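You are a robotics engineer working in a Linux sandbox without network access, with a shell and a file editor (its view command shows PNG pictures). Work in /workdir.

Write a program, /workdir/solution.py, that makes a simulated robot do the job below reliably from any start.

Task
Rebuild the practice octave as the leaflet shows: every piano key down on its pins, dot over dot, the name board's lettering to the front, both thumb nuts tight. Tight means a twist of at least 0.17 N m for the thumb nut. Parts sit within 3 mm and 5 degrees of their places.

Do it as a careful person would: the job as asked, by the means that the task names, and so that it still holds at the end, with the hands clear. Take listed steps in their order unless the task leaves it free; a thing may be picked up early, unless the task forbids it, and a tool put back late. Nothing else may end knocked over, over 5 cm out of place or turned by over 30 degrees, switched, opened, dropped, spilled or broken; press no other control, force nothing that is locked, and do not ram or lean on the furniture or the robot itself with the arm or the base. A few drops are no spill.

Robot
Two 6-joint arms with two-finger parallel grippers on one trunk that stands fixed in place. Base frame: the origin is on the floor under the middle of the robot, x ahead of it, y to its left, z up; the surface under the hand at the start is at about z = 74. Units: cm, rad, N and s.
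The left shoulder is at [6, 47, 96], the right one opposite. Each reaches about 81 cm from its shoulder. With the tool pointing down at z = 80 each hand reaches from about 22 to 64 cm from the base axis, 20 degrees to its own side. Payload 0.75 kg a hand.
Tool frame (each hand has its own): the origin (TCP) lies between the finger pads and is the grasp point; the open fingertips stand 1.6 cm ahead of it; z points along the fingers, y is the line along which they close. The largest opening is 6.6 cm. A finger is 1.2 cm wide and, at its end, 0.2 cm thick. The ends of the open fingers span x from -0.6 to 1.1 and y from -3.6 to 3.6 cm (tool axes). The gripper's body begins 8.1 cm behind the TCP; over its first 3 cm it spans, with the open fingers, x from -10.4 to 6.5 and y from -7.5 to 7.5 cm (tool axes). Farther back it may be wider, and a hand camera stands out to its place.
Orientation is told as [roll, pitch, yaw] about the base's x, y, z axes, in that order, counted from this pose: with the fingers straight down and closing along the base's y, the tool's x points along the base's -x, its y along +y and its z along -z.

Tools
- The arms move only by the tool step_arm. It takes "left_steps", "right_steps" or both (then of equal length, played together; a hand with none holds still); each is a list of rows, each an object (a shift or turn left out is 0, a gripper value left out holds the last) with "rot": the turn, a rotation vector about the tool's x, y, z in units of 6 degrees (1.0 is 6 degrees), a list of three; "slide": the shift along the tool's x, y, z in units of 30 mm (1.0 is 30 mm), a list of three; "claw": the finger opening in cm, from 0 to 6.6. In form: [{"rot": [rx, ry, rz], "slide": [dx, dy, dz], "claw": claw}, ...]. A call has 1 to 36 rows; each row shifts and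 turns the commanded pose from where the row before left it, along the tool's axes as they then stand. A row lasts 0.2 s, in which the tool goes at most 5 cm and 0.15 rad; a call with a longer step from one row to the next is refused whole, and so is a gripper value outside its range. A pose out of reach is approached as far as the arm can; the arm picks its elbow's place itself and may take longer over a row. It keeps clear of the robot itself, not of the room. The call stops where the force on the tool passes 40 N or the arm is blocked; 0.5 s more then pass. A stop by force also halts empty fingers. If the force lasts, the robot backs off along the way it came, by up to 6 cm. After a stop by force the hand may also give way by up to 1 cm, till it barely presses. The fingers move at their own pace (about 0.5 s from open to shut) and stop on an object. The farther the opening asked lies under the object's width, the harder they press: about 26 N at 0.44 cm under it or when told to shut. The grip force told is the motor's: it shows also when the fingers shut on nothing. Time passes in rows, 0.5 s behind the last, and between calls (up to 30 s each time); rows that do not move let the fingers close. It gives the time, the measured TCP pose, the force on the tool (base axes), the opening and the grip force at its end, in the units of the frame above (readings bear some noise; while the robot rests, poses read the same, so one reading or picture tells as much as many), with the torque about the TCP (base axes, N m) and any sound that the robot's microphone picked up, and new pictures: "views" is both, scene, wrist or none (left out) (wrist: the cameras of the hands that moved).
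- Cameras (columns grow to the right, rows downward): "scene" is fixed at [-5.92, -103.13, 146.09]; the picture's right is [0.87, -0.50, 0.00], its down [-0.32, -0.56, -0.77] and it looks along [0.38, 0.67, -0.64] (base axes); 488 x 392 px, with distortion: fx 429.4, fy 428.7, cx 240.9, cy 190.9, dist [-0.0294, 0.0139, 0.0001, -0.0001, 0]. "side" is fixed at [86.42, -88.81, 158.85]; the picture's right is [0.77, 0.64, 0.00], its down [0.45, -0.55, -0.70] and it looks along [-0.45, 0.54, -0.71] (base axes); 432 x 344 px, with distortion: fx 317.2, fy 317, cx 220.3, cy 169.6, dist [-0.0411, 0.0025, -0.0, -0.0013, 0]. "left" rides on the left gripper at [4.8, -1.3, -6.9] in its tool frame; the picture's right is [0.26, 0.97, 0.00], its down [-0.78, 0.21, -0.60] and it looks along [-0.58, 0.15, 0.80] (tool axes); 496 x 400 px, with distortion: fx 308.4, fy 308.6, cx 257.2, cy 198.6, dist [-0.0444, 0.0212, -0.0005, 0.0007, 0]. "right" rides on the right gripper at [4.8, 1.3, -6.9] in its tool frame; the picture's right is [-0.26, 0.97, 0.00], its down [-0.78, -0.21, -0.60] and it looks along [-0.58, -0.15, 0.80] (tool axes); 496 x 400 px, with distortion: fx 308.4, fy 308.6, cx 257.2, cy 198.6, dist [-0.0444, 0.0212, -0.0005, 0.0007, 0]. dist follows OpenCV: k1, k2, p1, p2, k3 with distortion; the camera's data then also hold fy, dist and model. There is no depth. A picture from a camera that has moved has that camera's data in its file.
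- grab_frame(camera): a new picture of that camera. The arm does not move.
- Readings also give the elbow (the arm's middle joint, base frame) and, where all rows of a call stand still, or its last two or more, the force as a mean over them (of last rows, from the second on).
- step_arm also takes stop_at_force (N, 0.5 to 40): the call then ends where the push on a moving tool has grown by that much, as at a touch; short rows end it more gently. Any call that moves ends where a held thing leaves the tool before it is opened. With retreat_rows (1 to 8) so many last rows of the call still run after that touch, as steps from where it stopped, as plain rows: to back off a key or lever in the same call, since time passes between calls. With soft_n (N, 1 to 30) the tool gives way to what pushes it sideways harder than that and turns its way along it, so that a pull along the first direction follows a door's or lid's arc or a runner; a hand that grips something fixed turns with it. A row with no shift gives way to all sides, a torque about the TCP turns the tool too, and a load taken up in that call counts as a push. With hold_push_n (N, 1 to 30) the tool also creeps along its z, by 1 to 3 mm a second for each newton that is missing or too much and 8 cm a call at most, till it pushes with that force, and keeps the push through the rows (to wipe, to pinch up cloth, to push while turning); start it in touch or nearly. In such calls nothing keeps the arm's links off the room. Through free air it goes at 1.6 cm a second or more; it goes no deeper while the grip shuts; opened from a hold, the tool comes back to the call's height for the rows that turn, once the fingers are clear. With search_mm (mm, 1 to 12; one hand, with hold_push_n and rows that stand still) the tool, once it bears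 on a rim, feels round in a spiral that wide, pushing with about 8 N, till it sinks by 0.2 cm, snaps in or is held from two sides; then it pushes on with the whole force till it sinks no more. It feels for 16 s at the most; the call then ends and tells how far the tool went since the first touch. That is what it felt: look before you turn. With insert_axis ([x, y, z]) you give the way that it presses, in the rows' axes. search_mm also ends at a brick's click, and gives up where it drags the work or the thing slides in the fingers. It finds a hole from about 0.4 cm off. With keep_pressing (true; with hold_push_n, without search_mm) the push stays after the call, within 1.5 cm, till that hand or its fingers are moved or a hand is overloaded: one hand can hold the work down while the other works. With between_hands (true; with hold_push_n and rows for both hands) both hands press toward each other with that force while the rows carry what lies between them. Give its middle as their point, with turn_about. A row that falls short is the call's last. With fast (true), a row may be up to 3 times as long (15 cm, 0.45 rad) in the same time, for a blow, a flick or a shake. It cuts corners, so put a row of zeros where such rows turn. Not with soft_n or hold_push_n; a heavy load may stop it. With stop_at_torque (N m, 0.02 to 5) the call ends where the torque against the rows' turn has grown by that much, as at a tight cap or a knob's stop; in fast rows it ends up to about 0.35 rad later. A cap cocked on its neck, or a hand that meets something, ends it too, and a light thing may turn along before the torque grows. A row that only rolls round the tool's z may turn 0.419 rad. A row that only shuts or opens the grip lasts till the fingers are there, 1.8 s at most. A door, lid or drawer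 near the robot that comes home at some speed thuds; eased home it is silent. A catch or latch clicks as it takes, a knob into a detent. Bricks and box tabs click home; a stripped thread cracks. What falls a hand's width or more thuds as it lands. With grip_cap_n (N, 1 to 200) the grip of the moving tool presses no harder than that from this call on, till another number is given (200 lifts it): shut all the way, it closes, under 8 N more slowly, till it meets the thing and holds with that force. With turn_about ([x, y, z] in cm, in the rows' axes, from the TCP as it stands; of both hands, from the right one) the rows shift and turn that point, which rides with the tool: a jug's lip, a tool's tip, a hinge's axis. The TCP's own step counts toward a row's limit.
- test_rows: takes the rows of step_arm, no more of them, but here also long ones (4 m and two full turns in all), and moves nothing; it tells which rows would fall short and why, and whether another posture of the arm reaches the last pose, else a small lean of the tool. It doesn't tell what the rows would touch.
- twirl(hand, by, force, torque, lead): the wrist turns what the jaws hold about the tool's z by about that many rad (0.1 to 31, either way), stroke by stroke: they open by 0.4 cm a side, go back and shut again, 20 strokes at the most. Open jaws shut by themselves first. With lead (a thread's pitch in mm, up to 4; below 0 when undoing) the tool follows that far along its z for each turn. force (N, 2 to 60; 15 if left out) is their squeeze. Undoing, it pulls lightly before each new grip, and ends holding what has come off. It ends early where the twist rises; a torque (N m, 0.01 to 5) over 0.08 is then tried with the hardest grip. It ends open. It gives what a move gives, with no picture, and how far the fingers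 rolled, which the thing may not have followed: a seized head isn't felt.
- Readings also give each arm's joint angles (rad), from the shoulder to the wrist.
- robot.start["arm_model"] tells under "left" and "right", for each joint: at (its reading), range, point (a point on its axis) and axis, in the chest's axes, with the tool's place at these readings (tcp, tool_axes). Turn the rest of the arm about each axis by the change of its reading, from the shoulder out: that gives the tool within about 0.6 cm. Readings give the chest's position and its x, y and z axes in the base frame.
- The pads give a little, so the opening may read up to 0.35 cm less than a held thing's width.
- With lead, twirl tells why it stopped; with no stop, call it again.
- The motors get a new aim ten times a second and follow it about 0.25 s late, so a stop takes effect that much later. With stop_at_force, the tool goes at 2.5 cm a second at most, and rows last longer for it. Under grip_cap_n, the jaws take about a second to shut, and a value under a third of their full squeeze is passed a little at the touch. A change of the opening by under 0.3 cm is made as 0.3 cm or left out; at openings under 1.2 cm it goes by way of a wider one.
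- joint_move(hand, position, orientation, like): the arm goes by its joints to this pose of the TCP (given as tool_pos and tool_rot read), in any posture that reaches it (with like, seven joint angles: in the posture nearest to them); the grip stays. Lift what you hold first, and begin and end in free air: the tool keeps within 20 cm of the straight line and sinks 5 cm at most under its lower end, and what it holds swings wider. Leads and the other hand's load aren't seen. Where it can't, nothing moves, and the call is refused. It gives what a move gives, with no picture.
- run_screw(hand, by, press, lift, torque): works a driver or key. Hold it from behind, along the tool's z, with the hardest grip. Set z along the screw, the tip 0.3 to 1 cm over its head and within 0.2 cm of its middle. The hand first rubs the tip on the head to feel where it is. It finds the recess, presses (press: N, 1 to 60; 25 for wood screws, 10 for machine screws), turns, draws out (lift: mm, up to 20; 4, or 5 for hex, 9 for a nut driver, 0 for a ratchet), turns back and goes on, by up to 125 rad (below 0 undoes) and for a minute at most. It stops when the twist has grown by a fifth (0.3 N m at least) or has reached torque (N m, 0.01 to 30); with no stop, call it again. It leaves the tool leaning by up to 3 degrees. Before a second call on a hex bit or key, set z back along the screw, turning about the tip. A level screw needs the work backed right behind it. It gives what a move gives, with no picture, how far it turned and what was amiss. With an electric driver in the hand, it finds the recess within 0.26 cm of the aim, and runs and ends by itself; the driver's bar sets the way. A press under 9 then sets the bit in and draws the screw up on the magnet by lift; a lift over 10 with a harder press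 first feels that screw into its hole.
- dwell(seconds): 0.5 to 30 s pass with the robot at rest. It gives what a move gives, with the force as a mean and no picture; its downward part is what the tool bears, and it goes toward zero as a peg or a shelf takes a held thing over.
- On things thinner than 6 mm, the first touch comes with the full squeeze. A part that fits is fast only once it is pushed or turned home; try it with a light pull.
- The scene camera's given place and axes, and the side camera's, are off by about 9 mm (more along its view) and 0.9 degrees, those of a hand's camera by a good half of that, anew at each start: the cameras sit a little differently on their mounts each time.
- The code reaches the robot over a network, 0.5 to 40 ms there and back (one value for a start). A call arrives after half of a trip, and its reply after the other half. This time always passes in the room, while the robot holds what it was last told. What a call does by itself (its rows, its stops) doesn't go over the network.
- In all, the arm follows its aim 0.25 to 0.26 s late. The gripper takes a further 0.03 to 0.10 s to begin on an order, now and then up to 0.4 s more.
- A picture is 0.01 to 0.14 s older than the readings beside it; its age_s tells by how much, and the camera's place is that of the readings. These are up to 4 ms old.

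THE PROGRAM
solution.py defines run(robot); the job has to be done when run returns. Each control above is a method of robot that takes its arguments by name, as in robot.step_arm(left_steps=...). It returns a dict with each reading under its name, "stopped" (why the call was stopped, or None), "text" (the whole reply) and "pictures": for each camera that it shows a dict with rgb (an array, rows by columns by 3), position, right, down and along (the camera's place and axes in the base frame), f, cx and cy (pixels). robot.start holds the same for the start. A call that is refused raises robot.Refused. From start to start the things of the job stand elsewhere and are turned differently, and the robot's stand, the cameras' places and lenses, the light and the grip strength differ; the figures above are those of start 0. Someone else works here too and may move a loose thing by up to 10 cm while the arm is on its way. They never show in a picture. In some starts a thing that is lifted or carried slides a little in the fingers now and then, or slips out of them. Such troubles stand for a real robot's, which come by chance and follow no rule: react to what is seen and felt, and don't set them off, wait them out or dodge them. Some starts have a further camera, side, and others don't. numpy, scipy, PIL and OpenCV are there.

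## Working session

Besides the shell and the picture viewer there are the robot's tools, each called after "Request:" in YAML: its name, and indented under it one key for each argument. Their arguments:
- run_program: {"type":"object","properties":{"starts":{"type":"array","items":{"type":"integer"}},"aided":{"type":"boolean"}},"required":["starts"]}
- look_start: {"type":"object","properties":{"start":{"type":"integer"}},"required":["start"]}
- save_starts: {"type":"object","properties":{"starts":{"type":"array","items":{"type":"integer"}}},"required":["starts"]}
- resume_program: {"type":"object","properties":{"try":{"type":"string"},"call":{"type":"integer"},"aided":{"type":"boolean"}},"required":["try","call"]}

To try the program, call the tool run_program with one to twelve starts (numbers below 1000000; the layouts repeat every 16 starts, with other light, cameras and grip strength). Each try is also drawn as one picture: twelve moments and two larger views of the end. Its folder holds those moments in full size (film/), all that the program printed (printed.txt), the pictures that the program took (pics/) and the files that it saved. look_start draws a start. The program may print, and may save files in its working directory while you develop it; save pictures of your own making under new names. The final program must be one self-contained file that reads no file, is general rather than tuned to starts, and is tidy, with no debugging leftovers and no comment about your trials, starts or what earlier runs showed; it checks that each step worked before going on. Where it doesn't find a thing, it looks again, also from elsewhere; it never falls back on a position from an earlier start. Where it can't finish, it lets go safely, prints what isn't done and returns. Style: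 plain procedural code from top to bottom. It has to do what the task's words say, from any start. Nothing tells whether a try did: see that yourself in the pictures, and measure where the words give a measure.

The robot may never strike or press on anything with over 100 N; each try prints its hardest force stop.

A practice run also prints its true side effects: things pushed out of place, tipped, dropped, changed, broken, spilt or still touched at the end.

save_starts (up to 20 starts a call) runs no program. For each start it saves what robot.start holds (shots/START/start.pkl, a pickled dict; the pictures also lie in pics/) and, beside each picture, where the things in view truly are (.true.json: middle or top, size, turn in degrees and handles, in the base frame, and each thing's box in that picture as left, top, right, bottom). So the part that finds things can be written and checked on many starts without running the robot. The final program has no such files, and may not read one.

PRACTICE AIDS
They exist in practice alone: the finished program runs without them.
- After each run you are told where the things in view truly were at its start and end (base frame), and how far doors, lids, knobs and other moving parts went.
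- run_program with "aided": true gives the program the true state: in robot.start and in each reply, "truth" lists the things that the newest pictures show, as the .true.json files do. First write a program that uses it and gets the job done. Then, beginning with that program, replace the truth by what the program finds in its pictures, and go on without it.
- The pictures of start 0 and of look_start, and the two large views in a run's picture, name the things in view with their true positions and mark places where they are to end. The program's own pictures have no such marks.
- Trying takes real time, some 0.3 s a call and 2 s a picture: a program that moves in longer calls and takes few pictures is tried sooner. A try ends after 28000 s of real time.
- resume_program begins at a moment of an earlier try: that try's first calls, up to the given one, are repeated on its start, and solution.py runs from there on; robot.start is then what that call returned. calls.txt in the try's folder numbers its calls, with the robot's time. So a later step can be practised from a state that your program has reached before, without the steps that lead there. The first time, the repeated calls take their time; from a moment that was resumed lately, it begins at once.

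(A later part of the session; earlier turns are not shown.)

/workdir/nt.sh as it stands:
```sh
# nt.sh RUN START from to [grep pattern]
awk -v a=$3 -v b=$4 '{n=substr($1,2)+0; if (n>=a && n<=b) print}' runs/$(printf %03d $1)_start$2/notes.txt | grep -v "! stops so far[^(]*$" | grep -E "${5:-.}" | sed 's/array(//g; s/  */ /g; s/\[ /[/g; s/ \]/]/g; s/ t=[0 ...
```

```bash
cd /workdir && wc -l src/*.py && cat src/k_fit.py
```

```text
   131 src/a_geo.py
    19 src/b_fing.py
   193 src/b_parts.py
   146 src/c_vis.py
   191 src/d_arm.py
   139 src/e_fit.py
   151 src/f_find.py
   342 src/g_survey.py
   184 src/h_room.py
   171 src/i_start.py
   513 src/j_hold.py
   396 src/k_fit.py
  2576 total


# ---------------------------------------------------------------- fitting the parts

LENGTHWISE = np.array([0.5, 0.03, 0.1, 0.004, 0.02, 0.006])
ON_PINS = np.array([0.1, 0.1, 0.5, 0.02, 0.04, 0.01])
ON_STUD = np.array([0.03, 0.03, 0.4, 0.01, 0.01, 1e-3])
PROBES = ((0, 0), (0, 0), (0.12, 0), (-0.12, 0), (0, 0.12), (0, -0.12), (0.25, 0), (-0.25, 0))  # along and across a part
THREAD_PITCH, THREAD_START = 0.1, 0.63
STROKE, TIGHT = 2.3, 0.29  # rad each way; N m as read, the wrist's friction included


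def sidestep(bench, arm, part):
    """A shift that keeps the part off its neighbours till it is down by its pins; the strip's end then shows against the keys."""
    y = part.place[1, 3]
    shifts = {"cheek": (-0.8, 0.05 * y, 0), "strip": (-0.8, 3.5 * arm.sign, 0), "white": (0, -0.04 * y, 0), "wide": (0, -0.04 * y, 0)}
    return bench.frame.pose[:3, :3] @ shifts.get(part.kind, (0, 0, 0))


def call_helper(bench, arm, part):
    """Brings the free hand's camera to where it sees an end of the long part that the arm holds over its place."""
    helper = other_arm(bench, arm)
    point = apply(bench.frame.pose, part.place[:3, 3] + (0, helper.sign * 8, part.entry + 2 * (part.kind == "strip")))
    a = viewpoint(bench, helper, point, -helper.sign * 0.5, distance=20, slant=0.7)
    if a is None:
        return None
    travel(bench, helper, a, claw=6.6)
    return helper


def realign(bench, match):
    """Where the newest shot matches the frame badly, fits it anew from a little aside, since like edges lie close together there."""
    shot = bench.shot
    tried = [(match.overall + 0.05, shot.slack, match)]
    for way in (X, -X, Y, -Y) if match.overall < 0.35 else ():
        shot.slack = np.r_[0.35 * way @ camera_pose(shot)[:3, :3], 0, 0, 0]
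        match = refine([shot], bench.things, {}, MEDIUM)[bench.frame]
        tried.append((match.overall, shot.slack, match))
    score, shot.slack, match = max(tried, key=lambda item: item[0])
    if len(tried) > 1: note("REALIGN", [item[0] for item in tried], shot.slack)
    trim_by(bench, shot)
    return match


def measure(bench, arm, helper=None):
    """Measures the held part against the frame, and makes sure that neither has shifted much."""
    part, hold = arm.held, arm.hold
    check_frame(bench, realign(bench, inspect(bench, arm)[bench.frame]))
    if helper:
        others = [part.grip @ pose(X * along) for along in (1, -1, 2, -2) if gap(bench.frame.pose @ part.place, part.pose)[2] > part.entry - 0.5]
        best_grip(bench, snap(bench, helper), part, LENGTHWISE, ([part.grip], others), 0.25)
    slip = untwist(part.grip @ hold.tool)
    if norm(slip[3:]) > 0.2 or norm(slip[:3]) > 2:
        note("slip", slip)
        raise Setback(f"the {part.name} has slid in the hand")


def lower(bench, arm, seat):
    """Lowers the held part toward the pose seat while it bears on nothing; a key's head swings clear of its neighbour's."""
    part = arm.held
    pin = pose(apply(seat, (BALANCE_X - part.place[0, 3], part.tail, 0)))
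    swung = pin @ flat_pose(0, 0, 0, part.swing) @ inverse(pin) @ seat
    for height in (*[part.entry - 1] * (part.entry - 1 > part.drop), part.drop, part.drop - 0.2):
        if bearing(bench, arm) < TOUCH and gap(seat, part.pose)[2] > part.drop + part.leeway / 2:
            move(bench, arm, shifted(swung, Z * height) @ inverse(part.grip), pace=0.12, free=False)
            note("down", gap(seat, part.pose), bench.reply[arm.side + "_contact_force"])
    if part.swing:
        move(bench, arm, shifted(seat, Z * gap(seat, part.pose)[2]) @ inverse(part.grip), free=False)
        note("swung", gap(seat, part.pose), bench.reply[arm.side + "_contact_force"])


def work_in(bench, arm, seat):
    """Lowers the name board on a zigzag: one end finds its slot while the other rests on its post, and then that one."""
    part = arm.held
    for top, bottom, along in ((part.entry, 2.1, -0.4), (2.1, 0.9, 0.3), (0.9, 0.5, 0.3), (0.9, 0.5, -0.3)):
        if gap(seat, part.pose)[2] > 1.0:
            zigzag = [seat @ pose((along, 0.3 * (-1) ** n, height)) for n, height in enumerate(np.arange(top, bottom, -0.12))]
            stations = [a @ inverse(part.grip) for a in (*zigzag, seat @ pose((along / 2, 0, bottom)))]
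            move(bench, arm, *stations, pace=0.05, free=False)
            note("zigzag", gap(seat, part.pose), bench.reply[arm.side + "_contact_force"])
    if gap(seat, part.pose)[2] < 1.1:
        move(bench, arm, seat @ inverse(part.grip), pace=0.1, free=False)


def over(bench, part, place, height, aside=0):
    """The tool's pose that holds the part so high above a place on the frame."""
    return shifted(bench.frame.pose @ place, Z * height + aside) @ inverse(part.grip)


def come_down(bench, arm, place, helper):
    """Measures the held part high above its place, and brings it down to the tips of its pins, but a little aside."""
    part = arm.held
    aside = sidestep(bench, arm, part)
    measure(bench, arm, helper)
    if part.clear > part.entry + 1:
        arrive(bench, arm, drawn_in(arm, over(bench, part, place, part.clear, aside)), 0.25)
        if helper:
            measure(bench, arm, helper)
        arrive(bench, arm, drawn_in(arm, over(bench, part, place, part.entry + 0.1, aside), 0.1), 0.25, pace=0.5)
        measure(bench, arm)


def thread(bench, arm, place, aside, helper):
    """Tries to get the held part down on its place; tells whether it went, and else lifts it off again."""
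    part = arm.held
    arrive(bench, arm, over(bench, part, place, part.entry, aside), 0.12, pace=0.5)
    measure(bench, arm, helper)
    hover = over(bench, part, place, part.entry, aside)
    if max(np.abs(gap(hover @ part.grip, part.pose)) * [1, 1, 0.4, 12, 12, 12]) > 0.1:
        arrive(bench, arm, hover, 0.1)
    note("hover", gap(bench.frame.pose @ place, part.pose), bearing(bench, arm))
    (work_in if part.kind == "name" else lower)(bench, arm, shifted(bench.frame.pose @ place, aside))
    if part.kind != "strip":  # there the fingers press keys down, which would mislead the cameras
        measure(bench, arm, helper)
    error = gap(bench.frame.pose @ place, part.pose)
    note("threaded", error, bench.reply[arm.side + "_contact_force"])
    if error[2] < part.drop + part.leeway and norm(error[:2]) < 0.4 and norm(error[3:5]) < 0.04:
        return True
    move(bench, arm, shifted(arm.pose, Z * (part.entry - error[2] + part.form.high[0] * norm(error[3:5]))), pace=0.3)
    measure(bench, arm, helper)
    return False


def fit(bench, arm, place):
    """Threads the part that the arm holds onto its pins or into its slots."""
    part = arm.held
    high = drawn_in(arm, over(bench, part, place, part.clear + 0.4, sidestep(bench, arm, part)))
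    travel(bench, arm, high)
    helper = call_helper(bench, arm, part) if part.kind in BARS else None
    come_down(bench, arm, place, helper)
    for probe in PROBES:
        if thread(bench, arm, place, (bench.frame.pose @ place)[:3, :2] @ probe, None if part.kind == "strip" else helper):
            return
        if part.kind == "strip":
            arrive(bench, arm, high, 0.3, pace=0.5)
            come_down(bench, arm, place, helper)
    raise Setback(f"the {part.name} does not go in")


def withdraw(bench, arm):
    move(bench, arm, drawn_in(arm, shifted(arm.pose, Z * 6)), pace=0.5)


def nut_grip(bench, arm, nut, height, angle):
    """The tool's pose on a nut that stands so far above its seat, with the wrist's last joint at this angle."""
    a = shifted(bench.frame.pose @ nut.place, Z * height) @ holds(nut)[0].tool
    return a @ twist(np.r_[0, 0, 0, Z * (angle - joints_for(arm, a)[0, 5])])


def turn_tight(bench, arm):
    """Turns a nut that has met its seat on in small steps while the pads stay on it; tells whether the twist got large enough."""
    twists = [0]
    while len(twists) < 9 and arm.opening > arm.held.width - 0.4 and arm.joints[5] < 2.85:
        play(bench, arm, rows_to(arm, [arm.aim @ twist(np.r_[0, 0, 0, Z * 0.04])]) + [{}])
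        twists.append(bench.reply[arm.side + "_moment"][2])
        note("tight", twists[-1], arm.opening)
        if np.mean(sorted(twists)[-2:]) >= TIGHT:
            return True
    return False


def stroke(bench, arm, nut, height):
    """Turns the nut in the hand as far as the wrist goes and lets it go; tells whether it came tight.

    A nut that may not have taken its thread yet is pressed on the stud, and let go only when it is down on it.
    """
    def off_thread():
        return loose and gap(bench.frame.pose @ nut.place, nut.pose)[2] > THREAD_START + 0.12

    loose = height > THREAD_START - 0.08
    end = nut_grip(bench, arm, nut, height - (0.4 if loose else THREAD_PITCH * STROKE / np.pi), STROKE)
    ended = move(bench, arm, end, pace=0.5 if height < 0.15 else 1.25, free=False, stop_at_torque=0.12)
    note("turned", arm.joints[5], gap(bench.frame.pose @ nut.place, nut.pose)[:3], bench.reply[arm.side + "_contact_force"], bench.reply[arm.side + "_moment"])
    for deeper in (0.1, 0.3):
        if off_thread():
            move(bench, arm, shifted(end, -Z * deeper), pace=0.12, free=False)
            note("pressed", gap(bench.frame.pose @ nut.place, nut.pose)[:3])
    if off_thread():
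        nut.base = None
        raise Setback("the thumb nut does not go down on its stud")
    tight = not ended and height < 0.22 and turn_tight(bench, arm)
    let_go(bench, arm, 1.4)
    return tight


def nut_height(bench, arm, nut, height):
    """With the open fingers round the nut, looks how far it stands above its seat."""
    for angle in (-STROKE, 0, STROKE):
        arrive(bench, arm, nut_grip(bench, arm, nut, height, angle), 0.4, pace=1.25)
        nut.pose = shifted(bench.frame.pose @ nut.place, Z * height)
        matches = look(bench, arm, {nut: ON_STUD})
        error = gap(bench.frame.pose @ nut.place, nut.pose)
        note("nut", error, matches[nut].overall, matches[nut].share, matches[nut].count, matches[bench.frame].overall, bench.shot.slack)
        check_frame(bench, matches[bench.frame])
        if matches[nut].overall > 0.24 and norm(error[:2]) < 0.25:
            return error[2]
    lose(nut)
    raise Setback("the thumb nut is not on its stud")


def tighten(bench, nut):
    """Runs a nut that is on its stud down stroke by stroke, and turns it tight."""
    arm, height = max(bench.arms, key=lambda arm: spare_reach(arm, nut_grip(bench, arm, nut, 0, 0))[0]), 0.5
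    if norm(arm.pose[:3, 3] - nut.pose[:3, 3]) > 3:
        make_way(bench, arm)
        travel(bench, arm, drawn_in(arm, nut_grip(bench, arm, nut, 4, -STROKE)), claw=nut.width + 1.4)
        check_frame(bench, look(bench, arm, {})[bench.frame])
    for _ in range(18):
        height = nut_height(bench, arm, nut, height)
        if height < -0.25:
            nut.pose, nut.base = bench.frame.pose @ nut.place @ turned_over(nut, X * np.pi), None
            raise Setback("the thumb nut sits upside down on its stud")
        arrive(bench, arm, nut_grip(bench, arm, nut, height, -STROKE), 0.1, pace=1.25)
        set_fingers(bench, arm, 0)
        arm.held, arm.hold, nut.holder, nut.grip = nut, holds(nut)[0], arm, inverse(arm.pose) @ nut.pose
        if stroke(bench, arm, nut, height):
            return withdraw(bench, arm)
    raise Setback("the thumb nut does not get tight")


def ends_off(bench, part):
    """How far the part's two ends lie off their places."""
    ends = np.outer((part.form.low[0], part.form.high[0]), X)
    return apply(inverse(bench.frame.pose @ part.place) @ part.pose, ends) - ends


def standing(bench, part):
    """Looks at a part's place from aslant; gives how far the part stands above it, or None where it is not there."""
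    frame = bench.frame
    point = apply(frame.pose, part.place[:3, 3] + Z * 1.5 - X * 7 * (part.kind in KEYS))
    arm = min(bench.arms, key=lambda arm: norm(point - arm.shoulder) + 0.4 * norm(point - arm.pose[:3, 3]))
    for yaw, slant in ((0.0, 0.7), (-0.5, 0.5), (0.5, 0.3)):
        part.pose, part.base = frame.pose @ part.place, frame
        shots = view(bench, arm, point, yaw, distance=19, slant=slant)
        if not shots:
            continue
        check_frame(bench, refine(shots, bench.things, {frame: lying(frame.pose, 0.3, 0.02)}, MEDIUM)[frame])
        match = refine(shots, bench.things, {part: ON_PINS}, MEDIUM)[part]
        ends = ends_off(bench, part)
        note("checked", match.overall, match.share, match.count, gap(frame.pose @ part.place, part.pose), ends[:, 2], untwist(frame.pose), shots[0].slack)
        if match.overall > 0.24 and np.abs(ends[:, 1]).max() < 0.4 and ends[:, 2].min() > -0.9:
            if part.kind == "name" and lettered_side(shots, bench.things, part) == -1:
                part.pose, part.base = part.pose @ flat_pose(0, 0, 0, np.pi), None
                raise Setback("the name board's lettering faces the back")
            return ends[:, 2].max()
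    return None


def secure(bench, part):
    """Makes sure that a part that was put on the frame is all the way down, and a nut tight."""
    if part.kind == "nut":
        tighten(bench, part)
    height = standing(bench, part)
    if height is None:
        lose(part)
        raise Setback(f"the {part.name} is not in its place")
    if height > 0.28:
        part.base, part.askew = part.base if part.kind == "nut" else None, True
        raise Setback(f"the {part.name} is not all the way down")
    part.pose, part.done = bench.frame.pose @ part.place, True


def bring(bench, part):
    """Takes a loose part one stage on: within reach, upright, to a relay or into its place."""
    if any(other.base and other.kind in ("name", "rail", "nut") and other.pose[2, 3] > part.pose[2, 3] + 1 for other in near(bench, part, 0)):
        raise Setback(f"the {part.name} lies under fitted parts")
    plan = make_plan(bench, part)
    if (plan is None or plan.cost > 8) and make_room(bench, obstacles(bench, part, plan)):
        return
    if plan is None:
        if draw_near(bench, part) or make_room(bench, [other for reach in (1, 3, 6, 10) for other in near(bench, part, reach)]):
            return
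        lose(part)
        raise Setback(f"the hands cannot get at the {part.name}")
    note("==", part.name, plan.arm.side, plan.cost, plan.hold.pitch, plan.hold.roll, plan.relay is not None)
    try:
        take(bench, plan.arm, part, plan.hold)
    except Setback:
        plan.hold.cost += 0.4  # so that another hold is tried next
        raise
    if plan.relay is not None:
        return set_down(bench, plan.arm, plan)
    if plan.place is None:
        return set_upright(bench, part)
    fit(bench, plan.arm, plan.place)
    part.base = bench.frame
    if part.kind == "nut":
        stroke(bench, plan.arm, part, THREAD_START)
    else:
        let_go(bench, plan.arm, 0.4)
        withdraw(bench, plan.arm)


# ---------------------------------------------------------------- the job

def advance(bench, part):
    """Does what is next to be done with a part; tells whether it is finished."""
    part.sought = False
    seek_all(bench)
    if part.pose is None:
        raise Setback(f"the {part.name} is not in sight")
    if part.base is None:
        bring(bench, part)
    if part.base:
        secure(bench, part)
    return part.done


def bring_frame_near(bench):
    """Shifts the frame a little if some of its places lie badly for the hands; tells whether it stands well."""
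    shift = frame_shift(bench)
    if shift.any():
        clear_way(bench, shift)
        shift_frame(bench, shift)
    return not shift.any()


def free_hands(bench):
    """Lifts the hands off the work, finds the frame again if it is in doubt and lays down what is held."""
    for arm in bench.arms:
        if arm.held and arm.held.base:
            let_go(bench, arm, 1.4)
        if arm.pose[2, 3] < 88:
            withdraw(bench, arm)
    if bench.doubt is not None:
        seek_frame(bench)
    for arm in bench.arms:
        if arm.held:
            set_down(bench, arm)
    bench.upset = False


def persist(bench, tries, step, *arguments):
    """Repeats a step till it tells that it is finished, and frees the hands after each setback."""
    for _ in range(tries):
        checkpoint(bench)
        try:
            if bench.upset:
                free_hands(bench)
            if step(bench, *arguments):
                return True
        except Setback as setback:
            note("SETBACK", setback)
            print(f"Setback: {setback}.")
            bench.upset = True
    return False


def review(bench):
    """Looks the whole octave over with both hands; what does not look right counts as not done."""
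    frame, shots = bench.frame, []
    for arm, (x, yaw) in itertools.product(bench.arms, ((3, 0.0), (15, -0.7))):
        shots += view(bench, arm, apply(frame.pose, (x, 5 * arm.sign, 4)), yaw * arm.sign, distance=22, slant=0.6)
    check_frame(bench, refine(shots, bench.things, {frame: lying(frame.pose, 0.3, 0.02)}, MEDIUM)[frame])
    for part in bench.parts:
        match = refine(shots, bench.things, {part: ON_PINS}, MEDIUM[1:], slack=None)[part]
        note("review", part.name, match.overall, match.count, ends_off(bench, part).ravel())
        part.done = not absent(match) and ends_off(bench, part)[:, 1:].max() < 0.3
        part.pose = frame.pose @ part.place
    return True


def assemble(bench):
    """Fits the parts that are not done, in the leaflet's order; stops at the first that will not go."""
    return all(part.done or persist(bench, 12, advance, part) for part in bench.parts)


def park(bench):
    for arm in bench.arms:
        make_way(bench, arm)
    return True


def put_down(bench):
    """Lowers what a hand still holds till it rests on whatever is under it, and lets it go."""
    for arm in bench.arms:
        if arm.held:
            drop = apply(arm.held.pose, part_points(arm.held))[:, 2].min() - TABLE
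            move(bench, arm, shifted(arm.pose, -Z * drop), pace=0.15, free=False, stop_at_force=10)
            let_go(bench, arm, 1.2)
            withdraw(bench, arm)
    return True


def run(robot):
    bench = set_up(robot)
    if persist(bench, 3, survey):
        persist(bench, 2, complete_survey)
        persist(bench, 3, bring_frame_near)
        if assemble(bench) and persist(bench, 2, review):
            assemble(bench)
    if not persist(bench, 3, park):
        bench.upset = False
        persist(bench, 1, put_down)
    left = [part.name for part in bench.parts if not part.done]
    print(f"Not done: {', '.join(left)}." if left else "The octave is rebuilt and both thumb nuts are tight.")
```

```bash
cd /workdir && cat src/j_hold.py
```

```text
# ---------------------------------------------------------------- taking, carrying and setting down

TIP = 1.63  # of the fingers, ahead of the TCP
IN_HAND = np.array([0.25, 0.04, 0.15, 0.006, 0.025, 0.006])
BAR_IN_HAND = np.array([0.02, 0.04, 0.04, 0.006, 0.006, 0.006])  # the hand's camera sees little but its long edges
IN_THE_AIR = np.array([0.4, 0.5, 0.5, 0.03, 0.02, 0.02])
NUT_IN_HAND = np.array([0.12, 0.12, 0.15, 0.003, 0.003, 0.001])
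NUT_LEAN = 0.66  # as far as a hand can lean either way over the table


def make_hold(part, side, along, yaw, pitch, roll):
    """tool is the tool's pose in the part's frame; at yaw 0 the hand's camera is on the side of the part's front.

    The hand comes from the part's top, turned by so many quarters about its length as side tells.
    The open fingers need a span to pass the part. Once it is lifted, the pads turn it square: laid is the hold after that.
    """
    centre, breadth, top = section(part, along)
    width, height = (top, breadth) if side % 2 else (breadth, top)
    lowest = 0.3 + (width / 2 + 0.45) * abs(np.sin(roll))
    level = max(height - part.depth - 1.5 * abs(roll), lowest) + 0.4 * abs(np.sin(pitch))
    upper, lower = width / 2 * np.cos(roll) + (height - level) * abs(np.sin(roll)), width / 2 / np.cos(roll)
    middle = pose(centre, turn(X * side * np.pi / 2) @ turn(Z * yaw))
    tool, laid = (middle @ hand_pose((0, 0, level - height / 2), 0, pitch, angle)
                  @ pose((-0.3 * (part.kind != "nut"), np.sign(angle) * (upper - lower) / 2, -TIP)) for angle in (roll, 0))
    suits = along in part.grips and not (side or roll or (part.kind in KEYS and yaw))
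    suits = suits and abs(pitch) <= (0 if part.kind == "nut" else 0.45)
    return Record(tool=tool, side=side, middle=middle, width=width, depth=height - level, pitch=pitch, roll=roll, suits=suits,
                  span=upper + lower, laid=Record(tool=laid, span=width),
                  cost=0.15 * abs(along - part.grips[0]) + 2 * abs(pitch) + 8 * abs(roll))


@functools.lru_cache
def holds(part, side=0):
    """The ways to hold a part, the best first; some suit its fitting too."""
    yaws = np.arange(12) * np.pi / 6 if part.kind == "nut" else (0, np.pi)
    pitches = (0, -0.1, 0.15, -0.2, 0.3, -0.3, -0.45, 0.45, -0.6, -0.75, -0.9)
    rolls = (0,) if part.kind == "nut" else (0, *np.outer((0.15, 0.3, 0.45, 0.6, 0.7, 0.8, 0.9), (1, -1)).ravel())
    found = (make_hold(part, side, *way) for way in itertools.product(part.grips + part.spare_grips, yaws, pitches, rolls))
    return sorted((hold for hold in found if hold.depth > 0.35 + hold.width / 2 * abs(np.sin(hold.roll))), key=lambda hold: hold.cost)


def has_room(bench, arm, part, a, hold, play_room, rise, spare=0.15):
    """Whether the hand can come down on the part in the pose a and go up again; fitted keys give way to a finger."""
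    tool = a @ hold.tool
    if spare_reach(arm, [tool, shifted(tool, Z * rise)]).min() < spare:
        return False
    points = apply(tool, hand_points(hold.span + play_room))
    body = points[-len(BODY_POINTS):]
    if body[:, 2].min() < TABLE + 1.2 or points[:, 2].min() < TABLE + 0.1:
        return False
    soft = [key for key in bench.parts if key.kind in KEYS and key.base and part.kind == "strip"]
    return (clearance(bench, points, [part, *soft]) > 0.1 and clearance(bench, body, [part]) > 0.9
            and clearance(bench, points - tool[:3, 2] * 2.5, [part]) > 0.1)


def strain(arm, tools):
    """The cost of poses for which the arm is nearly stretched out, since it is unsteady there."""
    spare = spare_reach(arm, tools)
    return 0.9 * np.maximum(2.2 - spare, 0) + 4 * np.maximum(0.8 - spare, 0)


def fitting_ways(bench, part, spare=0.15):
    """The arms and holds with which the part can be put in its place; place is on the frame."""
    places = [part.place @ flat_pose(0, 0, 0, yaw) for yaw in (0, np.pi)[:1 + (part.kind in ("strip", "rail"))]]
    lowest = Z * (part.drop + 0.5 * (part.kind == "strip"))
    for hold, arm, place in itertools.product([hold for hold in holds(part) if hold.suits], bench.arms, places):
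        a = shifted(bench.frame.pose @ place, lowest)
        if has_room(bench, arm, part, a, hold, 0.4, part.entry, spare):
            cost = hold.cost + abs(hold.pitch) + 2 * strain(arm, a @ hold.tool)[0]
            yield Record(arm=arm, hold=hold, cost=cost, place=place, relay=None)


def free_spots(bench, part, passing, breadth):
    """Poses where the part could be set down, and what each costs: on the table or, in passing, on the shelf."""
    outlines = [footprint(thing.form, thing.last_seen, 4.0) if thing.pose is None else footprint(thing.form, thing.pose)
                for thing in bench.things if thing is not part and not (thing.pose is None and thing.last_seen is None)]
    room = cv2.distanceTransform(uncovered(bench, outlines), cv2.DIST_L2, 5) * CELL
    yaws = np.arange(12) * np.pi / 6
    spots = np.array([flat_pose(x, y, TABLE, yaw) for x in range(24, 57, 3) for y in range(-75, 58, 3) for yaw in yaws])
    spine = spots[:, None, :2, 3] + spots[:, None, :2, 0] * np.linspace(part.form.low[0], part.form.high[0], 11)[:, None]
    free = room[cells_at(spine)].min(1).clip(0, 8) - breadth / 2
    shelf = [flat_pose(SHELF_EDGE - 5 - abs(np.cos(yaw)) * part.form.high[0], 0, SHELF, yaw) for yaw in yaws[[2, 3, 4, 8, 9, 10]]]
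    shelf = [a for a in shelf if clearance(bench, apply(a, part_points(part)), [part, bench.platform]) > 2 and passing]
    shelf_cost = 0.3 if part.kind in KEYS else 4.0
    return np.reshape([*spots[free > 1.3], *shelf], (-1, 4, 4)), np.r_[0.1 + 1.8 / free[free > 1.3] ** 2, [shelf_cost] * len(shelf)]


def relay_plan(bench, part, picks, passing):
    """The cheapest way to set the part down so that it can be taken anew for its fitting."""
    fits = sorted(fitting_ways(bench, part), key=lambda way: way.cost)[:10]
    spots, costs = free_spots(bench, part, passing, part.width)
    if not len(spots):
        return None
    distances = [np.linalg.norm(spots[:, :2, 3] - a[:2, 3], axis=1) for a in (part.pose, bench.frame.pose @ part.place)]
    costs = costs + 0.005 * sum(distances) + 0.05 * (1 - spots[:, :2, 0] @ part.pose[:2, 0])
    reached = {way: spare_reach(way.arm, shifted(spots @ way.hold.laid.tool, Z * 3)) > 1.5 for way in picks + fits}
    options = [(pick.cost + fit.cost + costs[n], n, pick, fit) for pick in picks for fit in fits
               for n in np.flatnonzero(reached[pick] & reached[fit])]
    tested = {}
    for cost, n, pick, fit in sorted(options, key=lambda option: option[0]):
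        for way in (pick, fit):
            if (way, n) not in tested:
                tested[way, n] = has_room(bench, way.arm, part, spots[n], way.hold.laid, 1.2, 3)
        if tested[pick, n] and tested[fit, n]:
            return Record(arm=pick.arm, hold=pick.hold, cost=cost + 1.0, place=None, relay=spots[n])
    return None


def picking_ways(bench, part, side, play_room):
    """Some arms and holds with which the part can be taken by that side."""
    picks, ways = [], holds(part, side)
    for arm in bench.arms:
        costs = strain(arm, part.pose @ np.array([hold.tool for hold in ways])) + [hold.cost for hold in ways]
        for cost, hold in sorted(zip(costs, ways), key=lambda item: item[0]):
            if (cost < 20 and sum(pick.arm is arm and pick.hold.pitch == hold.pitch for pick in picks) < 2
                    and has_room(bench, arm, part, part.pose, hold, play_room, 1, -0.5 if part.kind == "cheek" else 0.15)):
                picks.append(Record(arm=arm, hold=hold, cost=cost, place=None, relay=None))
    return picks


def turning_hold(nut, lie, lean, yaw):
    """A hold across the disc of a fallen nut. The hand leans toward the nut's top, and will lean back to set it down."""
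    middle = pose(Z * (0.96 if lie < 1.5 else 0.7), turn(X * (lie * np.pi / 2 - lean)) @ turn(Z * yaw))
    return Record(tool=middle @ pose(matrix=DOWN) @ pose((-0.3, 0, 0.4 - TIP)), side=max(lie - (lean + NUT_LEAN) / (np.pi / 2), 0),
                  middle=middle, width=nut.width, span=nut.width, depth=1.5, pitch=lean, roll=0, cost=0)


def turning_plan(bench, nut):
    """The arm and hold with which a fallen nut can be turned farthest toward upright."""
    level, lie = nut_lie(nut.pose)
    spins, plans = np.arange(12 if lie > 1.85 else 1) * np.pi / 6, []
    for arm, spin, lean, yaw in itertools.product(bench.arms, spins, (NUT_LEAN, 0.55, 0.4, 0.2, 0, -0.3), (np.pi / 2, -np.pi / 2)):
        a, hold = level @ flat_pose(0, 0, 0, spin), turning_hold(nut, lie, lean, yaw)
        if has_room(bench, arm, nut, a, hold, 0.9, 1):
            cost = 5 * hold.side + abs(lean) + 3 * np.exp(-spare_reach(arm, a @ hold.tool)[0] / 4)
            plans.append(Record(arm=arm, hold=hold, cost=cost, place=None, relay=None, pose=a))
    plan = min(plans, key=lambda plan: plan.cost, default=None)
    nut.pose = plan.pose if plan else nut.pose
    return plan


def make_plan(bench, part, relay_only=False):
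    """The cheapest arm and hold to take the part with, and where to bring it: to its place or first to a relay."""
    if part.kind == "nut" and part.pose[2, 2] < 0.95:
        return turning_plan(bench, part)
    fits = sorted(fitting_ways(bench, part), key=lambda way: way.cost)
    if not fits:
        raise Setback(f"the hands cannot get at the place of the {part.name}")
    for side, play_room in itertools.product(sides_up(part), (0.9, 0.45)):
        plans = [Record(**{**vars(fit), "cost": fit.cost + strain(fit.arm, part.pose @ fit.hold.tool)[0]}) for fit in fits[:40]
                 if not (side or relay_only) and has_room(bench, fit.arm, part, part.pose, fit.hold, play_room, 1)]
        if not any(plan.cost < 1.3 for plan in plans):
            picks = picking_ways(bench, part, side, play_room)
            plans += picks if side else filter(None, [relay_plan(bench, part, picks, not relay_only)])
        if plans:
            return min(plans, key=lambda plan: plan.cost)
    return None


def sight(bench, arm, part):
    """Makes sure that a loose part and those round it lie where they are thought to."""
    spreads = {thing: freedom(thing, 0.15, 0.01) for thing in near(bench, part, 12) if thing in loose_parts(bench)}
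    spreads[part] = freedom(part, 0.4, 0.03)
    before = {thing: thing.pose for thing in spreads}
    matches = look(bench, arm, spreads, CAMERA_SPREAD * (0.4 if part.kind in BARS else 1))
    note("sight", part.name, arm.side, matches[part].overall, matches[part].share, matches[part].count, gap(before[part], part.pose), bench.shot.slack)
    for thing in reversed(spreads):
        if absent(matches[thing]) or (thing is part and not matches[part].good):
            thing.pose = before[thing]
            if not thing.unmoved:
                lose(thing)
                raise Setback(f"the {thing.name} is not where it was")


def sight_offered(bench, arm, part, shots):
    """Measures where the other hand truly holds the part out, from a new shot and the earlier ones."""
    giver, probe = part.holder, Record(**{**vars(part), "holder": None})
    others = [thing for thing in bench.things if thing is not part]
    shots.append(snap(bench, arm))
    match = refine(shots, [probe, *others], {probe: IN_THE_AIR}, WIDE[1:], slack=None)[probe]
    note("offered", match.overall, match.share, match.count, gap(part.pose, probe.pose))
    if match.overall < 0.18:
        raise Setback(f"the {part.name} is not where the other hand should hold it")
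    giver.trim = probe.pose @ inverse(part.pose) @ giver.trim
    read_arms(bench, bench.reply)


def close_on(bench, arm, part, hold, opening):
    """Goes down on the part from just above it and shuts the fingers."""
    tool = part.pose @ hold.tool
    arrive(bench, arm, tool, 0.16, pace=0.3)
    set_fingers(bench, arm, 0)
    note("gripped", arm.opening, gap(tool, arm.pose))
    if not hold.width - 0.45 < arm.opening < hold.width + 0.3 + abs(hold.roll):
        set_fingers(bench, arm, opening)
        if not part.holder:
            lose(part)
        raise Setback(f"the grip missed the {part.name}")


def grasp(bench, arm, part, hold, opening):
    """Goes down on the part from just above it and takes it into the hand."""
    close_on(bench, arm, part, hold, opening)
    grip = inverse(arm.pose) @ part.pose
    arm.held, arm.hold, part.holder, part.grip = part, hold, arm, squared(grip, hold)
    part.base, part.done, part.askew, part.unmoved, part.match = None, False, False, False, 0.0
    return grip


def stand_off(arm, tool, distance):
    """The tool's pose drawn back along the fingers; partly upward where the wrist would come too near straight."""
    poses = [drawn_in(arm, shifted(tool @ pose(-Z * (distance - up)), Z * up)) for up in distance * np.array([0, 0.3, 0.6])]
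    return next((a for a in poses if spare_reach(arm, a)[0] > 0), poses[0])


def take(bench, arm, part, hold):
    """Looks at the part from close by, grips it and lifts it a little."""
    make_way(bench, arm)
    travel(bench, arm, stand_off(arm, part.pose @ hold.tool, 7), claw=6.6)
    sight(bench, arm, part)
    opening = hold.span + next((extra for extra in (1.6, 1.2) if has_room(bench, arm, part, part.pose, hold, extra + 0.4, 0, -9)), 0.8)
    arrive(bench, arm, drawn_in(arm, part.pose @ hold.tool @ pose(-Z * (hold.depth + 0.9 + 2 * abs(hold.roll))), 0.1), 0.2, claw=opening)
    sight(bench, arm, part)
    grip = grasp(bench, arm, part, hold, opening)
    lift(bench, arm)
    guesses = [squared(grip, hold, share) for share in (0.5, 0.0) if not flat_in_hand(arm)]
    inspect(bench, arm, guesses + [slid(part.grip, 0, pitch) for pitch in (0.13, -0.13, 0.26, -0.26)])


def take_over(bench, arm, part, hold):
    """Takes the part that the other hand holds out, after looking at it from aside and from close by."""
    giver, shots = part.holder, []
    aside = 4 * np.sign(giver.pose[:3, 2] @ (part.pose @ hold.tool)[:3, 1])
    travel(bench, arm, part.pose @ hold.tool @ pose((0, aside, -7)), claw=6.6)
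    sight_offered(bench, arm, part, shots)
    for back, opening in ((6, 6.6), (hold.depth + 1.2, hold.width + 2)):
        arrive(bench, arm, part.pose @ hold.tool @ pose(-Z * back), 0.2, claw=opening)
        sight_offered(bench, arm, part, shots)
    grasp(bench, arm, part, hold, opening)
    giver.held = None
    set_fingers(bench, giver, giver.opening + 1.6)
    back_off(bench, giver)
    inspect(bench, arm)


def back_off(bench, arm):
    move(bench, arm, drawn_in(arm, arm.pose @ pose(-Z * 5)), pace=0.6)


def flat_in_hand(arm):
    """Whether the opening tells that the pads lie flat on the part."""
    return arm.opening < arm.hold.width + 0.05


def lift(bench, arm):
    """Raises what the hand has gripped; what lies under the shelf's edge is first drawn out along its length."""
    part, steps = arm.held, [Z * 1.5, Z * 5]
    under = SHELF_EDGE + 1.2 - footprint(part.form, part.pose)[:, 0, 0].min()
    if under > 0 and part.pose[2, 3] < SHELF - 1:
        along = part.pose[:3, 0] * [1, 1, 0]
        out = under * (along / along[0] if abs(along[0]) > 0.6 else X)
        rise = Z * np.clip(SHELF_UNDERSIDE - 0.8 - top_of(part), 0.1, 0.7)
        steps = [rise, rise + out, Z * 5 + out]
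    move(bench, arm, *(drawn_in(arm, shifted(arm.pose, step), 0.1 + step[2] / 16) for step in steps), pace=0.5)


def slid(grip, along, pitch):
    """The pose of a part in the hand after it has slid and turned between the pads."""
    return pose((along, 0, 1), turn(Y * pitch)) @ pose(-Z) @ grip


def squared(grip, hold, share=1.0):
    """The pose of a part in the hand once the pads have turned its sides flat against them, or by a share of that."""
    across = (grip @ hold.middle)[:3, 1]
    axis = np.cross(across, Y * np.sign(across[1]))
    grip = pose(Z * TIP, turn(share * axis * np.arcsin(norm(axis)) / max(norm(axis), 1e-9))) @ pose(-Z * TIP) @ grip
    return shifted(grip, -Y * share * (grip @ hold.middle)[1, 3])


def best_grip(bench, shot, part, spread, groups, enough):
    """Fits a held part to a shot from one grip after another, group by group, till it matches well enough."""
    tried = []
    for group in groups:
        for part.grip in group:
            part.pose = part.holder.pose @ part.grip
            matches = refine([shot], bench.things, {part: spread}, MEDIUM)
            match = matches[part]
            score = match.overall * (1 if match.good else 0.6) if shot.arm is part.holder else (match.overall + match.share) / 2
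            unproven = match.share < 0.15 and abs(untwist(inverse(groups[0][0]) @ part.grip)[0]) > 0.5
            tried.append((score * (1 if not tried else 0.4 if unproven else 0.8), part.grip, shot.slack, matches))
        if max(item[0] for item in tried) > enough:
            break
    score, part.grip, shot.slack, matches = max(tried, key=lambda item: item[0])
    trim_by(bench, shot)
    if part.grip is not tried[0][1] or len(tried) > 9: note("GUESSES", len(tried), tried[0][0], score)
    note("inspect" if shot.arm is part.holder else "helper", matches[part].overall, matches[part].share, matches[part].count, matches[bench.frame].overall, matches[bench.frame].count, untwist(inverse(groups[0][0]) @ part.grip), bench.shot.slack)
    return score, matches


def inspect(bench, arm, guesses=()):
    """Measures how the part lies in the hand, starting from how it lay, from these guesses and, if need be, from others."""
    part, shot = arm.held, snap(bench, arm)
    before = squared(part.grip, arm.hold, 0.5 * flat_in_hand(arm))
    spread = NUT_IN_HAND if part.kind == "nut" else BAR_IN_HAND if part.kind in BARS else IN_HAND
    slides = (0,) if part.kind in BARS else (0, 0.8, -0.8, 1.6, -1.6)
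    others = [slid(before, along, pitch) for along in slides for pitch in (0, 0.15, -0.15, 0.3, -0.3)][1:]
    part.match, matches = best_grip(bench, shot, part, spread, ([before, *guesses], others), max(0.22, 0.68 * part.match))
    return matches


def let_go(bench, arm, extra):
    part = arm.held
    arm.held = part.holder = None
    set_fingers(bench, arm, arm.opening + extra)


def set_down(bench, arm, plan=None):
    """Sets what the hand holds down where it can be taken well, or else on the nearest spot that is free."""
    part, side = arm.held, arm.hold.side
    rest = resting(part, side)
    lowest = apply(rest @ inverse(part.grip), hand_points(arm.opening + 1.2))[:, 2].min()
    hold = Record(tool=inverse(rest) @ shifted(rest @ inverse(part.grip), Z * np.clip(0.15 - lowest, 0, 1)), span=arm.opening)
    if not (plan or side):
        plan = relay_plan(bench, part, [Record(arm=arm, hold=Record(laid=hold), cost=0)], True)
    spots, costs = free_spots(bench, part, not side, arm.opening)
    costs += 0.01 * np.linalg.norm(spots[:, :2, 3] - part.pose[:2, 3], axis=1) + 0.1 * (1 - spots[:, :2, 0] @ part.pose[:2, 0])
    spots = [*([plan.relay] if plan else []), *spots[np.argsort(costs)] @ rest]
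    spot = next((spot for spot in spots if has_room(bench, arm, part, spot, hold, 1.2, 3, 1.0)), None)
    if spot is None:
        raise Setback(f"there is no room for the {part.name}")
    make_way(bench, arm)
    travel(bench, arm, shifted(spot, Z * 3) @ inverse(part.grip))
    inspect(bench, arm)
    for height in (1.5, 0.7, 0.0):
        if bearing(bench, arm) < TOUCH:
            move(bench, arm, shifted(spot, Z * height) @ inverse(part.grip), pace=0.2, free=height > 0)
    note("set down", gap(spot, part.pose), bearing(bench, arm))
    let_go(bench, arm, 1.2)
    if side:
        lose(part)
    else:
        part.pose = flat_pose(*part.pose[:2, 3], spot[2, 3], yaw_of(part.pose))
    back_off(bench, arm)


def meeting(giver, taker):
    """A pose in mid-air for the part that one hand holds, and a hold in which the other can take it by the next side."""
    own, options = inverse(giver.held.grip), []
    for side in (1, 3) if giver.hold.side == 2 else (0,):
        for hold in holds(giver.held, side):
            tips, bodies = (apply(hold.tool, point)[0] - apply(own, point)[0] for point in (Z * TIP, -Z * 9.5))
            if hold.roll or abs(hold.pitch) > 0.35 or abs(tips) < 3.5 or bodies * np.sign(tips) < 6.4:
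                continue
            up = -own[:3, 2] - hold.tool[:3, 2]
            level = pose(matrix=turn(X * np.arctan2(up[1], up[2]))) @ pose(-(own[:3, 3] + hold.tool[:3, 3]) / 2)
            poses = np.array([flat_pose(40, 0, 95, yaw) @ level for yaw in np.arange(24) * np.pi / 12])
            tools = ((giver, poses @ own), (taker, poses @ hold.tool), (taker, poses @ hold.tool @ pose(-Z * 7)))
            ease = np.min([np.minimum(spare_reach(arm, a), -20 * arm.sign * a[:, 1, 2]) for arm, a in tools], axis=0)
            options += [(hold.cost - 0.1 * ease[n], poses[n], hold) for n in np.flatnonzero(ease > 4)]
    if not options:
        raise Setback(f"the hands cannot turn the {giver.held.name} over")
    return min(options, key=lambda option: option[0])[1:]


def set_upright(bench, part):
    """Passes a part that lay on its side or its back from hand to hand till it is upright, and sets it down."""
    while part.holder.hold.side and part.kind != "nut":
        giver, taker = part.holder, other_arm(bench, part.holder)
        a, hold = meeting(giver, taker)
        note("meeting", giver.side, yaw_of(a), hold.side, hold.tool[0, 3], hold.pitch)
        make_way(bench, giver)
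        travel(bench, giver, a @ inverse(part.grip))
        inspect(bench, giver)
        take_over(bench, taker, part, hold)
    set_down(bench, part.holder)
    if part.kind in BARS:
        lose(part)


def hook_pose(arm, behind, away):
    """The tool's pose with the fingertips behind a flat part's far face, leaning no more than the reach requires."""
    hooks = [hand_pose(np.r_[behind[:2], TABLE + 0.6] + away * (1.0 + 1.8 * lean), np.arctan2(away[1], away[0]), -lean)
             @ pose((-0.3, 0, -TIP)) for lean in np.arange(0.1, 0.85, 0.1)]
    return max(hooks, key=lambda hook: min(spare_reach(arm, [hook, shifted(hook, Z * 2.5)]).min(), 2))


def draw_near(bench, part):
    """Hooks the open fingers behind a flat part that lies too far off and draws it nearer; tells whether that could be done."""
    arm, middle = nearest_arm(bench, part.pose[:3, 3]), apply(part.pose, (part.form.low + part.form.high) / 2)
    away = turn(Z * yaw_of(part.pose)) @ Y
    away *= np.sign(away @ (middle - arm.shoulder))
    behind = middle + away * part.width / 2
    hook = hook_pose(arm, behind, away)
    hand = apply(hook, hand_points(6.6))
    moving = np.vstack([apply(part.pose, part_points(part)), hand])
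    pulls = [way * next((length for length in range(1, 11) if clearance(bench, moving + way * (length + 1.8), [part]) < 0.6), 11)
             for way in (turn(Z * angle) @ -away for angle in (0, 0.2, -0.2, 0.4, -0.4))]
    pull = min(pulls, key=lambda pull: pull @ away)
    note("draw near", part.name, arm.side, pull, spare_reach(arm, hook), clearance(bench, hand))
    if (top_of(part) > TABLE + 1.9 or norm(pull) < 1.5 or norm((middle - arm.shoulder)[:2]) < 57
            or spare_reach(arm, hook)[0] < -0.3 or clearance(bench, hand, [part]) < 0.2):
        return False
    make_way(bench, arm)
    travel(bench, arm, drawn_in(arm, shifted(hook, Z * 5 - away * 3)), claw=6.6)
    sight(bench, arm, part)
    arrive(bench, arm, shifted(hook, Z * 2.5), 0.3)
    arrive(bench, arm, hook, 0.2, pace=0.3)
    end = hook_pose(arm, behind + pull - away * 0.8, away)
    move(bench, arm, end, pace=0.2, free=False)
    move(bench, arm, drawn_in(arm, shifted(end, away * 0.7), 0.1), drawn_in(arm, shifted(end, Z * 4 + away * 0.7), 1.5), pace=0.4)
    part.pose = shifted(part.pose, pull)
    lose(part)
    return True


def lay_aside(bench, part, plan):
    """Takes a part out of the way; tells whether the plan allowed that."""
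    if plan is None or plan.relay is None:
        return False
    take(bench, plan.arm, part, plan.hold)
    set_down(bench, plan.arm, plan)
    return True


def obstacles(bench, part, plan):
    """The loose parts that keep the hands from a much better hold on this one than the plan has."""
    def with_only(*kept):
        return Record(**{**vars(bench), "things": [thing for thing in bench.things if thing in kept or thing not in others]})

    others = [other for other in loose_parts(bench) if other is not part]
    picks = [pick for side in sides_up(part) if part.kind != "nut" for pick in picking_ways(with_only(), part, side, 0.9)]
    pick = min(picks, key=lambda pick: pick.cost, default=None)
    if pick is None or (plan and plan.cost < pick.cost + 3.5):
        return []
    return [other for other in others if not has_room(with_only(other), pick.arm, part, part.pose, pick.hold, 0.9, 1, -9)]


def make_room(bench, others):
    """Lays one of these loose parts elsewhere; tells whether that could be done."""
    return any(lay_aside(bench, other, make_plan(bench, other, True)) for other in dict.fromkeys(others) if other in loose_parts(bench))


def in_the_way(bench, shift):
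    """The loose parts that the frame would come too near if it were shifted."""
    outline = footprint(bench.frame.form, shifted(bench.frame.pose, shift), 1.2)
    return [part for part in loose_parts(bench) if cv2.intersectConvexConvex(outline, footprint(part.form, part.pose))[0] > 0]


def within_reach(bench, shift, spare):
    """Whether the hands could get at all open places, with so much reach to spare, if the frame were shifted about so."""
    before = bench.frame.pose
    for error in (-0.4, 0.4) if shift.any() else (0,):
        place_frame(bench, shifted(before, shift + X * error))
        reached = all(next(fitting_ways(bench, part, spare), None) for part in reversed(bench.parts) if not part.base)
        place_frame(bench, before)
        if not reached:
            return False
    return True


def frame_shift(bench):
    """The least shift of the frame with which the hands can get at its places well; it stays near where it stood."""
    back = (bench.home - bench.frame.pose)[:3, 3] * [1, 1, 0]
    shifts = [back + (x, y, 0) for x in np.arange(-3.5, 3.6, 0.5) for y in np.arange(-3, 3.1) if np.hypot(x, y) < 3.7]
    shifts = sorted((shift for shift in shifts if norm(shift) > 0.8), key=lambda shift: norm(shift) + len(in_the_way(bench, shift)))
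    for spare in (2.2, 1.5, 0.9, 0.5):
        if within_reach(bench, np.zeros(3), max(spare - 0.8, 0.3)):
            break
        for shift in shifts:
            if within_reach(bench, shift, spare):
                return shift
    return np.zeros(3)


def clear_way(bench, shift):
    """Lays the parts elsewhere that the frame would run into."""
    before = bench.frame.pose
    for part in in_the_way(bench, shift):
        place_frame(bench, shifted(before, shift))
        plan = make_plan(bench, part, True)
        place_frame(bench, before)
        lay_aside(bench, part, plan)


def shift_frame(bench, shift):
    """Takes the frame by the rail in its middle and draws it along the table."""
    handle = make_part("frame", "handle", bar_solids(18.6, 0.9, KEY_BED - BOARD, "board"))
    handle.pose = bench.frame.pose @ flat_pose(BALANCE_X, 0, BOARD, np.pi / 2)
    ways = ((arm, hold) for hold in holds(handle) for arm in bench.arms if not hold.roll
            and has_room(bench, arm, handle, handle.pose, hold, 1.5, 3, 1.5)
            and spare_reach(arm, shifted(handle.pose, shift) @ hold.tool)[0] > 1.5)
    arm, hold = next(ways, (None, None))
    note("frame shift", shift, arm and arm.side, arm and hold.pitch)
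    if arm is None:
        raise Setback("the hands cannot get at the frame")
    make_way(bench, arm)
    travel(bench, arm, drawn_in(arm, handle.pose @ hold.tool @ pose(-Z * 4)), claw=2.4)
    check_frame(bench, look(bench, arm, {})[bench.frame])
    arrive(bench, arm, handle.pose @ hold.tool @ pose(-Z * 1.5), 0.2)
    close_on(bench, arm, handle, hold, 2.4)
    gripped = arm.pose
    move(bench, arm, shifted(gripped, shift), pace=0.1, free=False)
    short = (shift - (arm.pose - gripped)[:3, 3]) * [1, 1, 0]
    if 0.2 < norm(short) < 1.5:
        move(bench, arm, shifted(gripped, shift + short), pace=0.1, free=False)
    note("dragged", short, gap(gripped, arm.pose), bench.reply[arm.side + "_contact_force"])
    place_frame(bench, shifted(bench.frame.pose, (arm.pose - gripped)[:3, 3] * [1, 1, 0]))
    move(bench, arm, arm.pose, free=False)
    set_fingers(bench, arm, 2.4)
    back_off(bench, arm)
    seek_frame(bench)
```

```bash
cd /workdir && W=200 ./nt.sh 900 1017 495 560 | head -70
```

```text
[495] checked 0.8 0.82 139.0 [0.002 0.008 -0.007 0.002 -0. 0.] [-0.008 -0.007] [23.985 -16.002 74. 0. -0. 0.005] [0.024 -0.006 0.012 0. -0. -0.001]
[495] checkpoint 477 MB
[495] == front strip left 1.35 -0.45 0 False
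[498] sight front strip left 0.69 0.35 109.0 [0. 0.025 0. -0. 0. -0.001] [0.008 -0.002 0. 0. 0. 0.]
[500] sight front strip left 0.84 0.26 140.0 [0.016 0.007 0. -0. 0. 0.001] [0.009 -0. 0.002 0.001 0.001 0.]
[502] gripped 1.01 [-0.004 0.005 -0.011 0. 0. -0.]
[504] inspect 0.8 0.0 85.0 0.0 0.0 [0. -0.009 -0.008 0. -0. -0.] [0.006 0.006 -0.003 0.001 0. -0.]
[507] SETBACK the front strip slipped out of the hand
[507] checkpoint 477 MB
[519] sought front strip True 0.77 [21.486 -12.76 74.594 -1.261 -1.159 1.135]
[519] draw near front strip right [-0.996 0.085 0.] [14.313] -1.73
[519] SETBACK the hands cannot get at the front strip
[519] checkpoint 477 MB
[529] sought front strip True 0.8 [21.504 -12.75 74.481 -1.231 -1.144 1.148]
[529] draw near front strip right [-0.996 0.085 0.] [14.344] -1.73
[529] SETBACK the hands cannot get at the front strip
[529] checkpoint 477 MB
[539] sought front strip True 0.79 [21.504 -12.77 74.463 -1.227 -1.146 1.145]
[539] draw near front strip right [-0.996 0.086 0.] [14.344] -1.73
[539] SETBACK the hands cannot get at the front strip
[539] checkpoint 477 MB
[549] sought front strip True 0.79 [21.5 -12.776 74.479 -1.232 -1.151 1.143]
[549] draw near front strip right [-0.996 0.085 0.] [14.353] -1.73
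[549] SETBACK the hands cannot get at the front strip
[549] checkpoint 477 MB
[559] sought front strip True 0.82 [21.49 -12.744 74.533 -1.248 -1.147 1.147]
[559] draw near front strip right [-0.996 0.085 0.] [14.325] -1.73
[559] SETBACK the hands cannot get at the front strip
[559] checkpoint 477 MB
```

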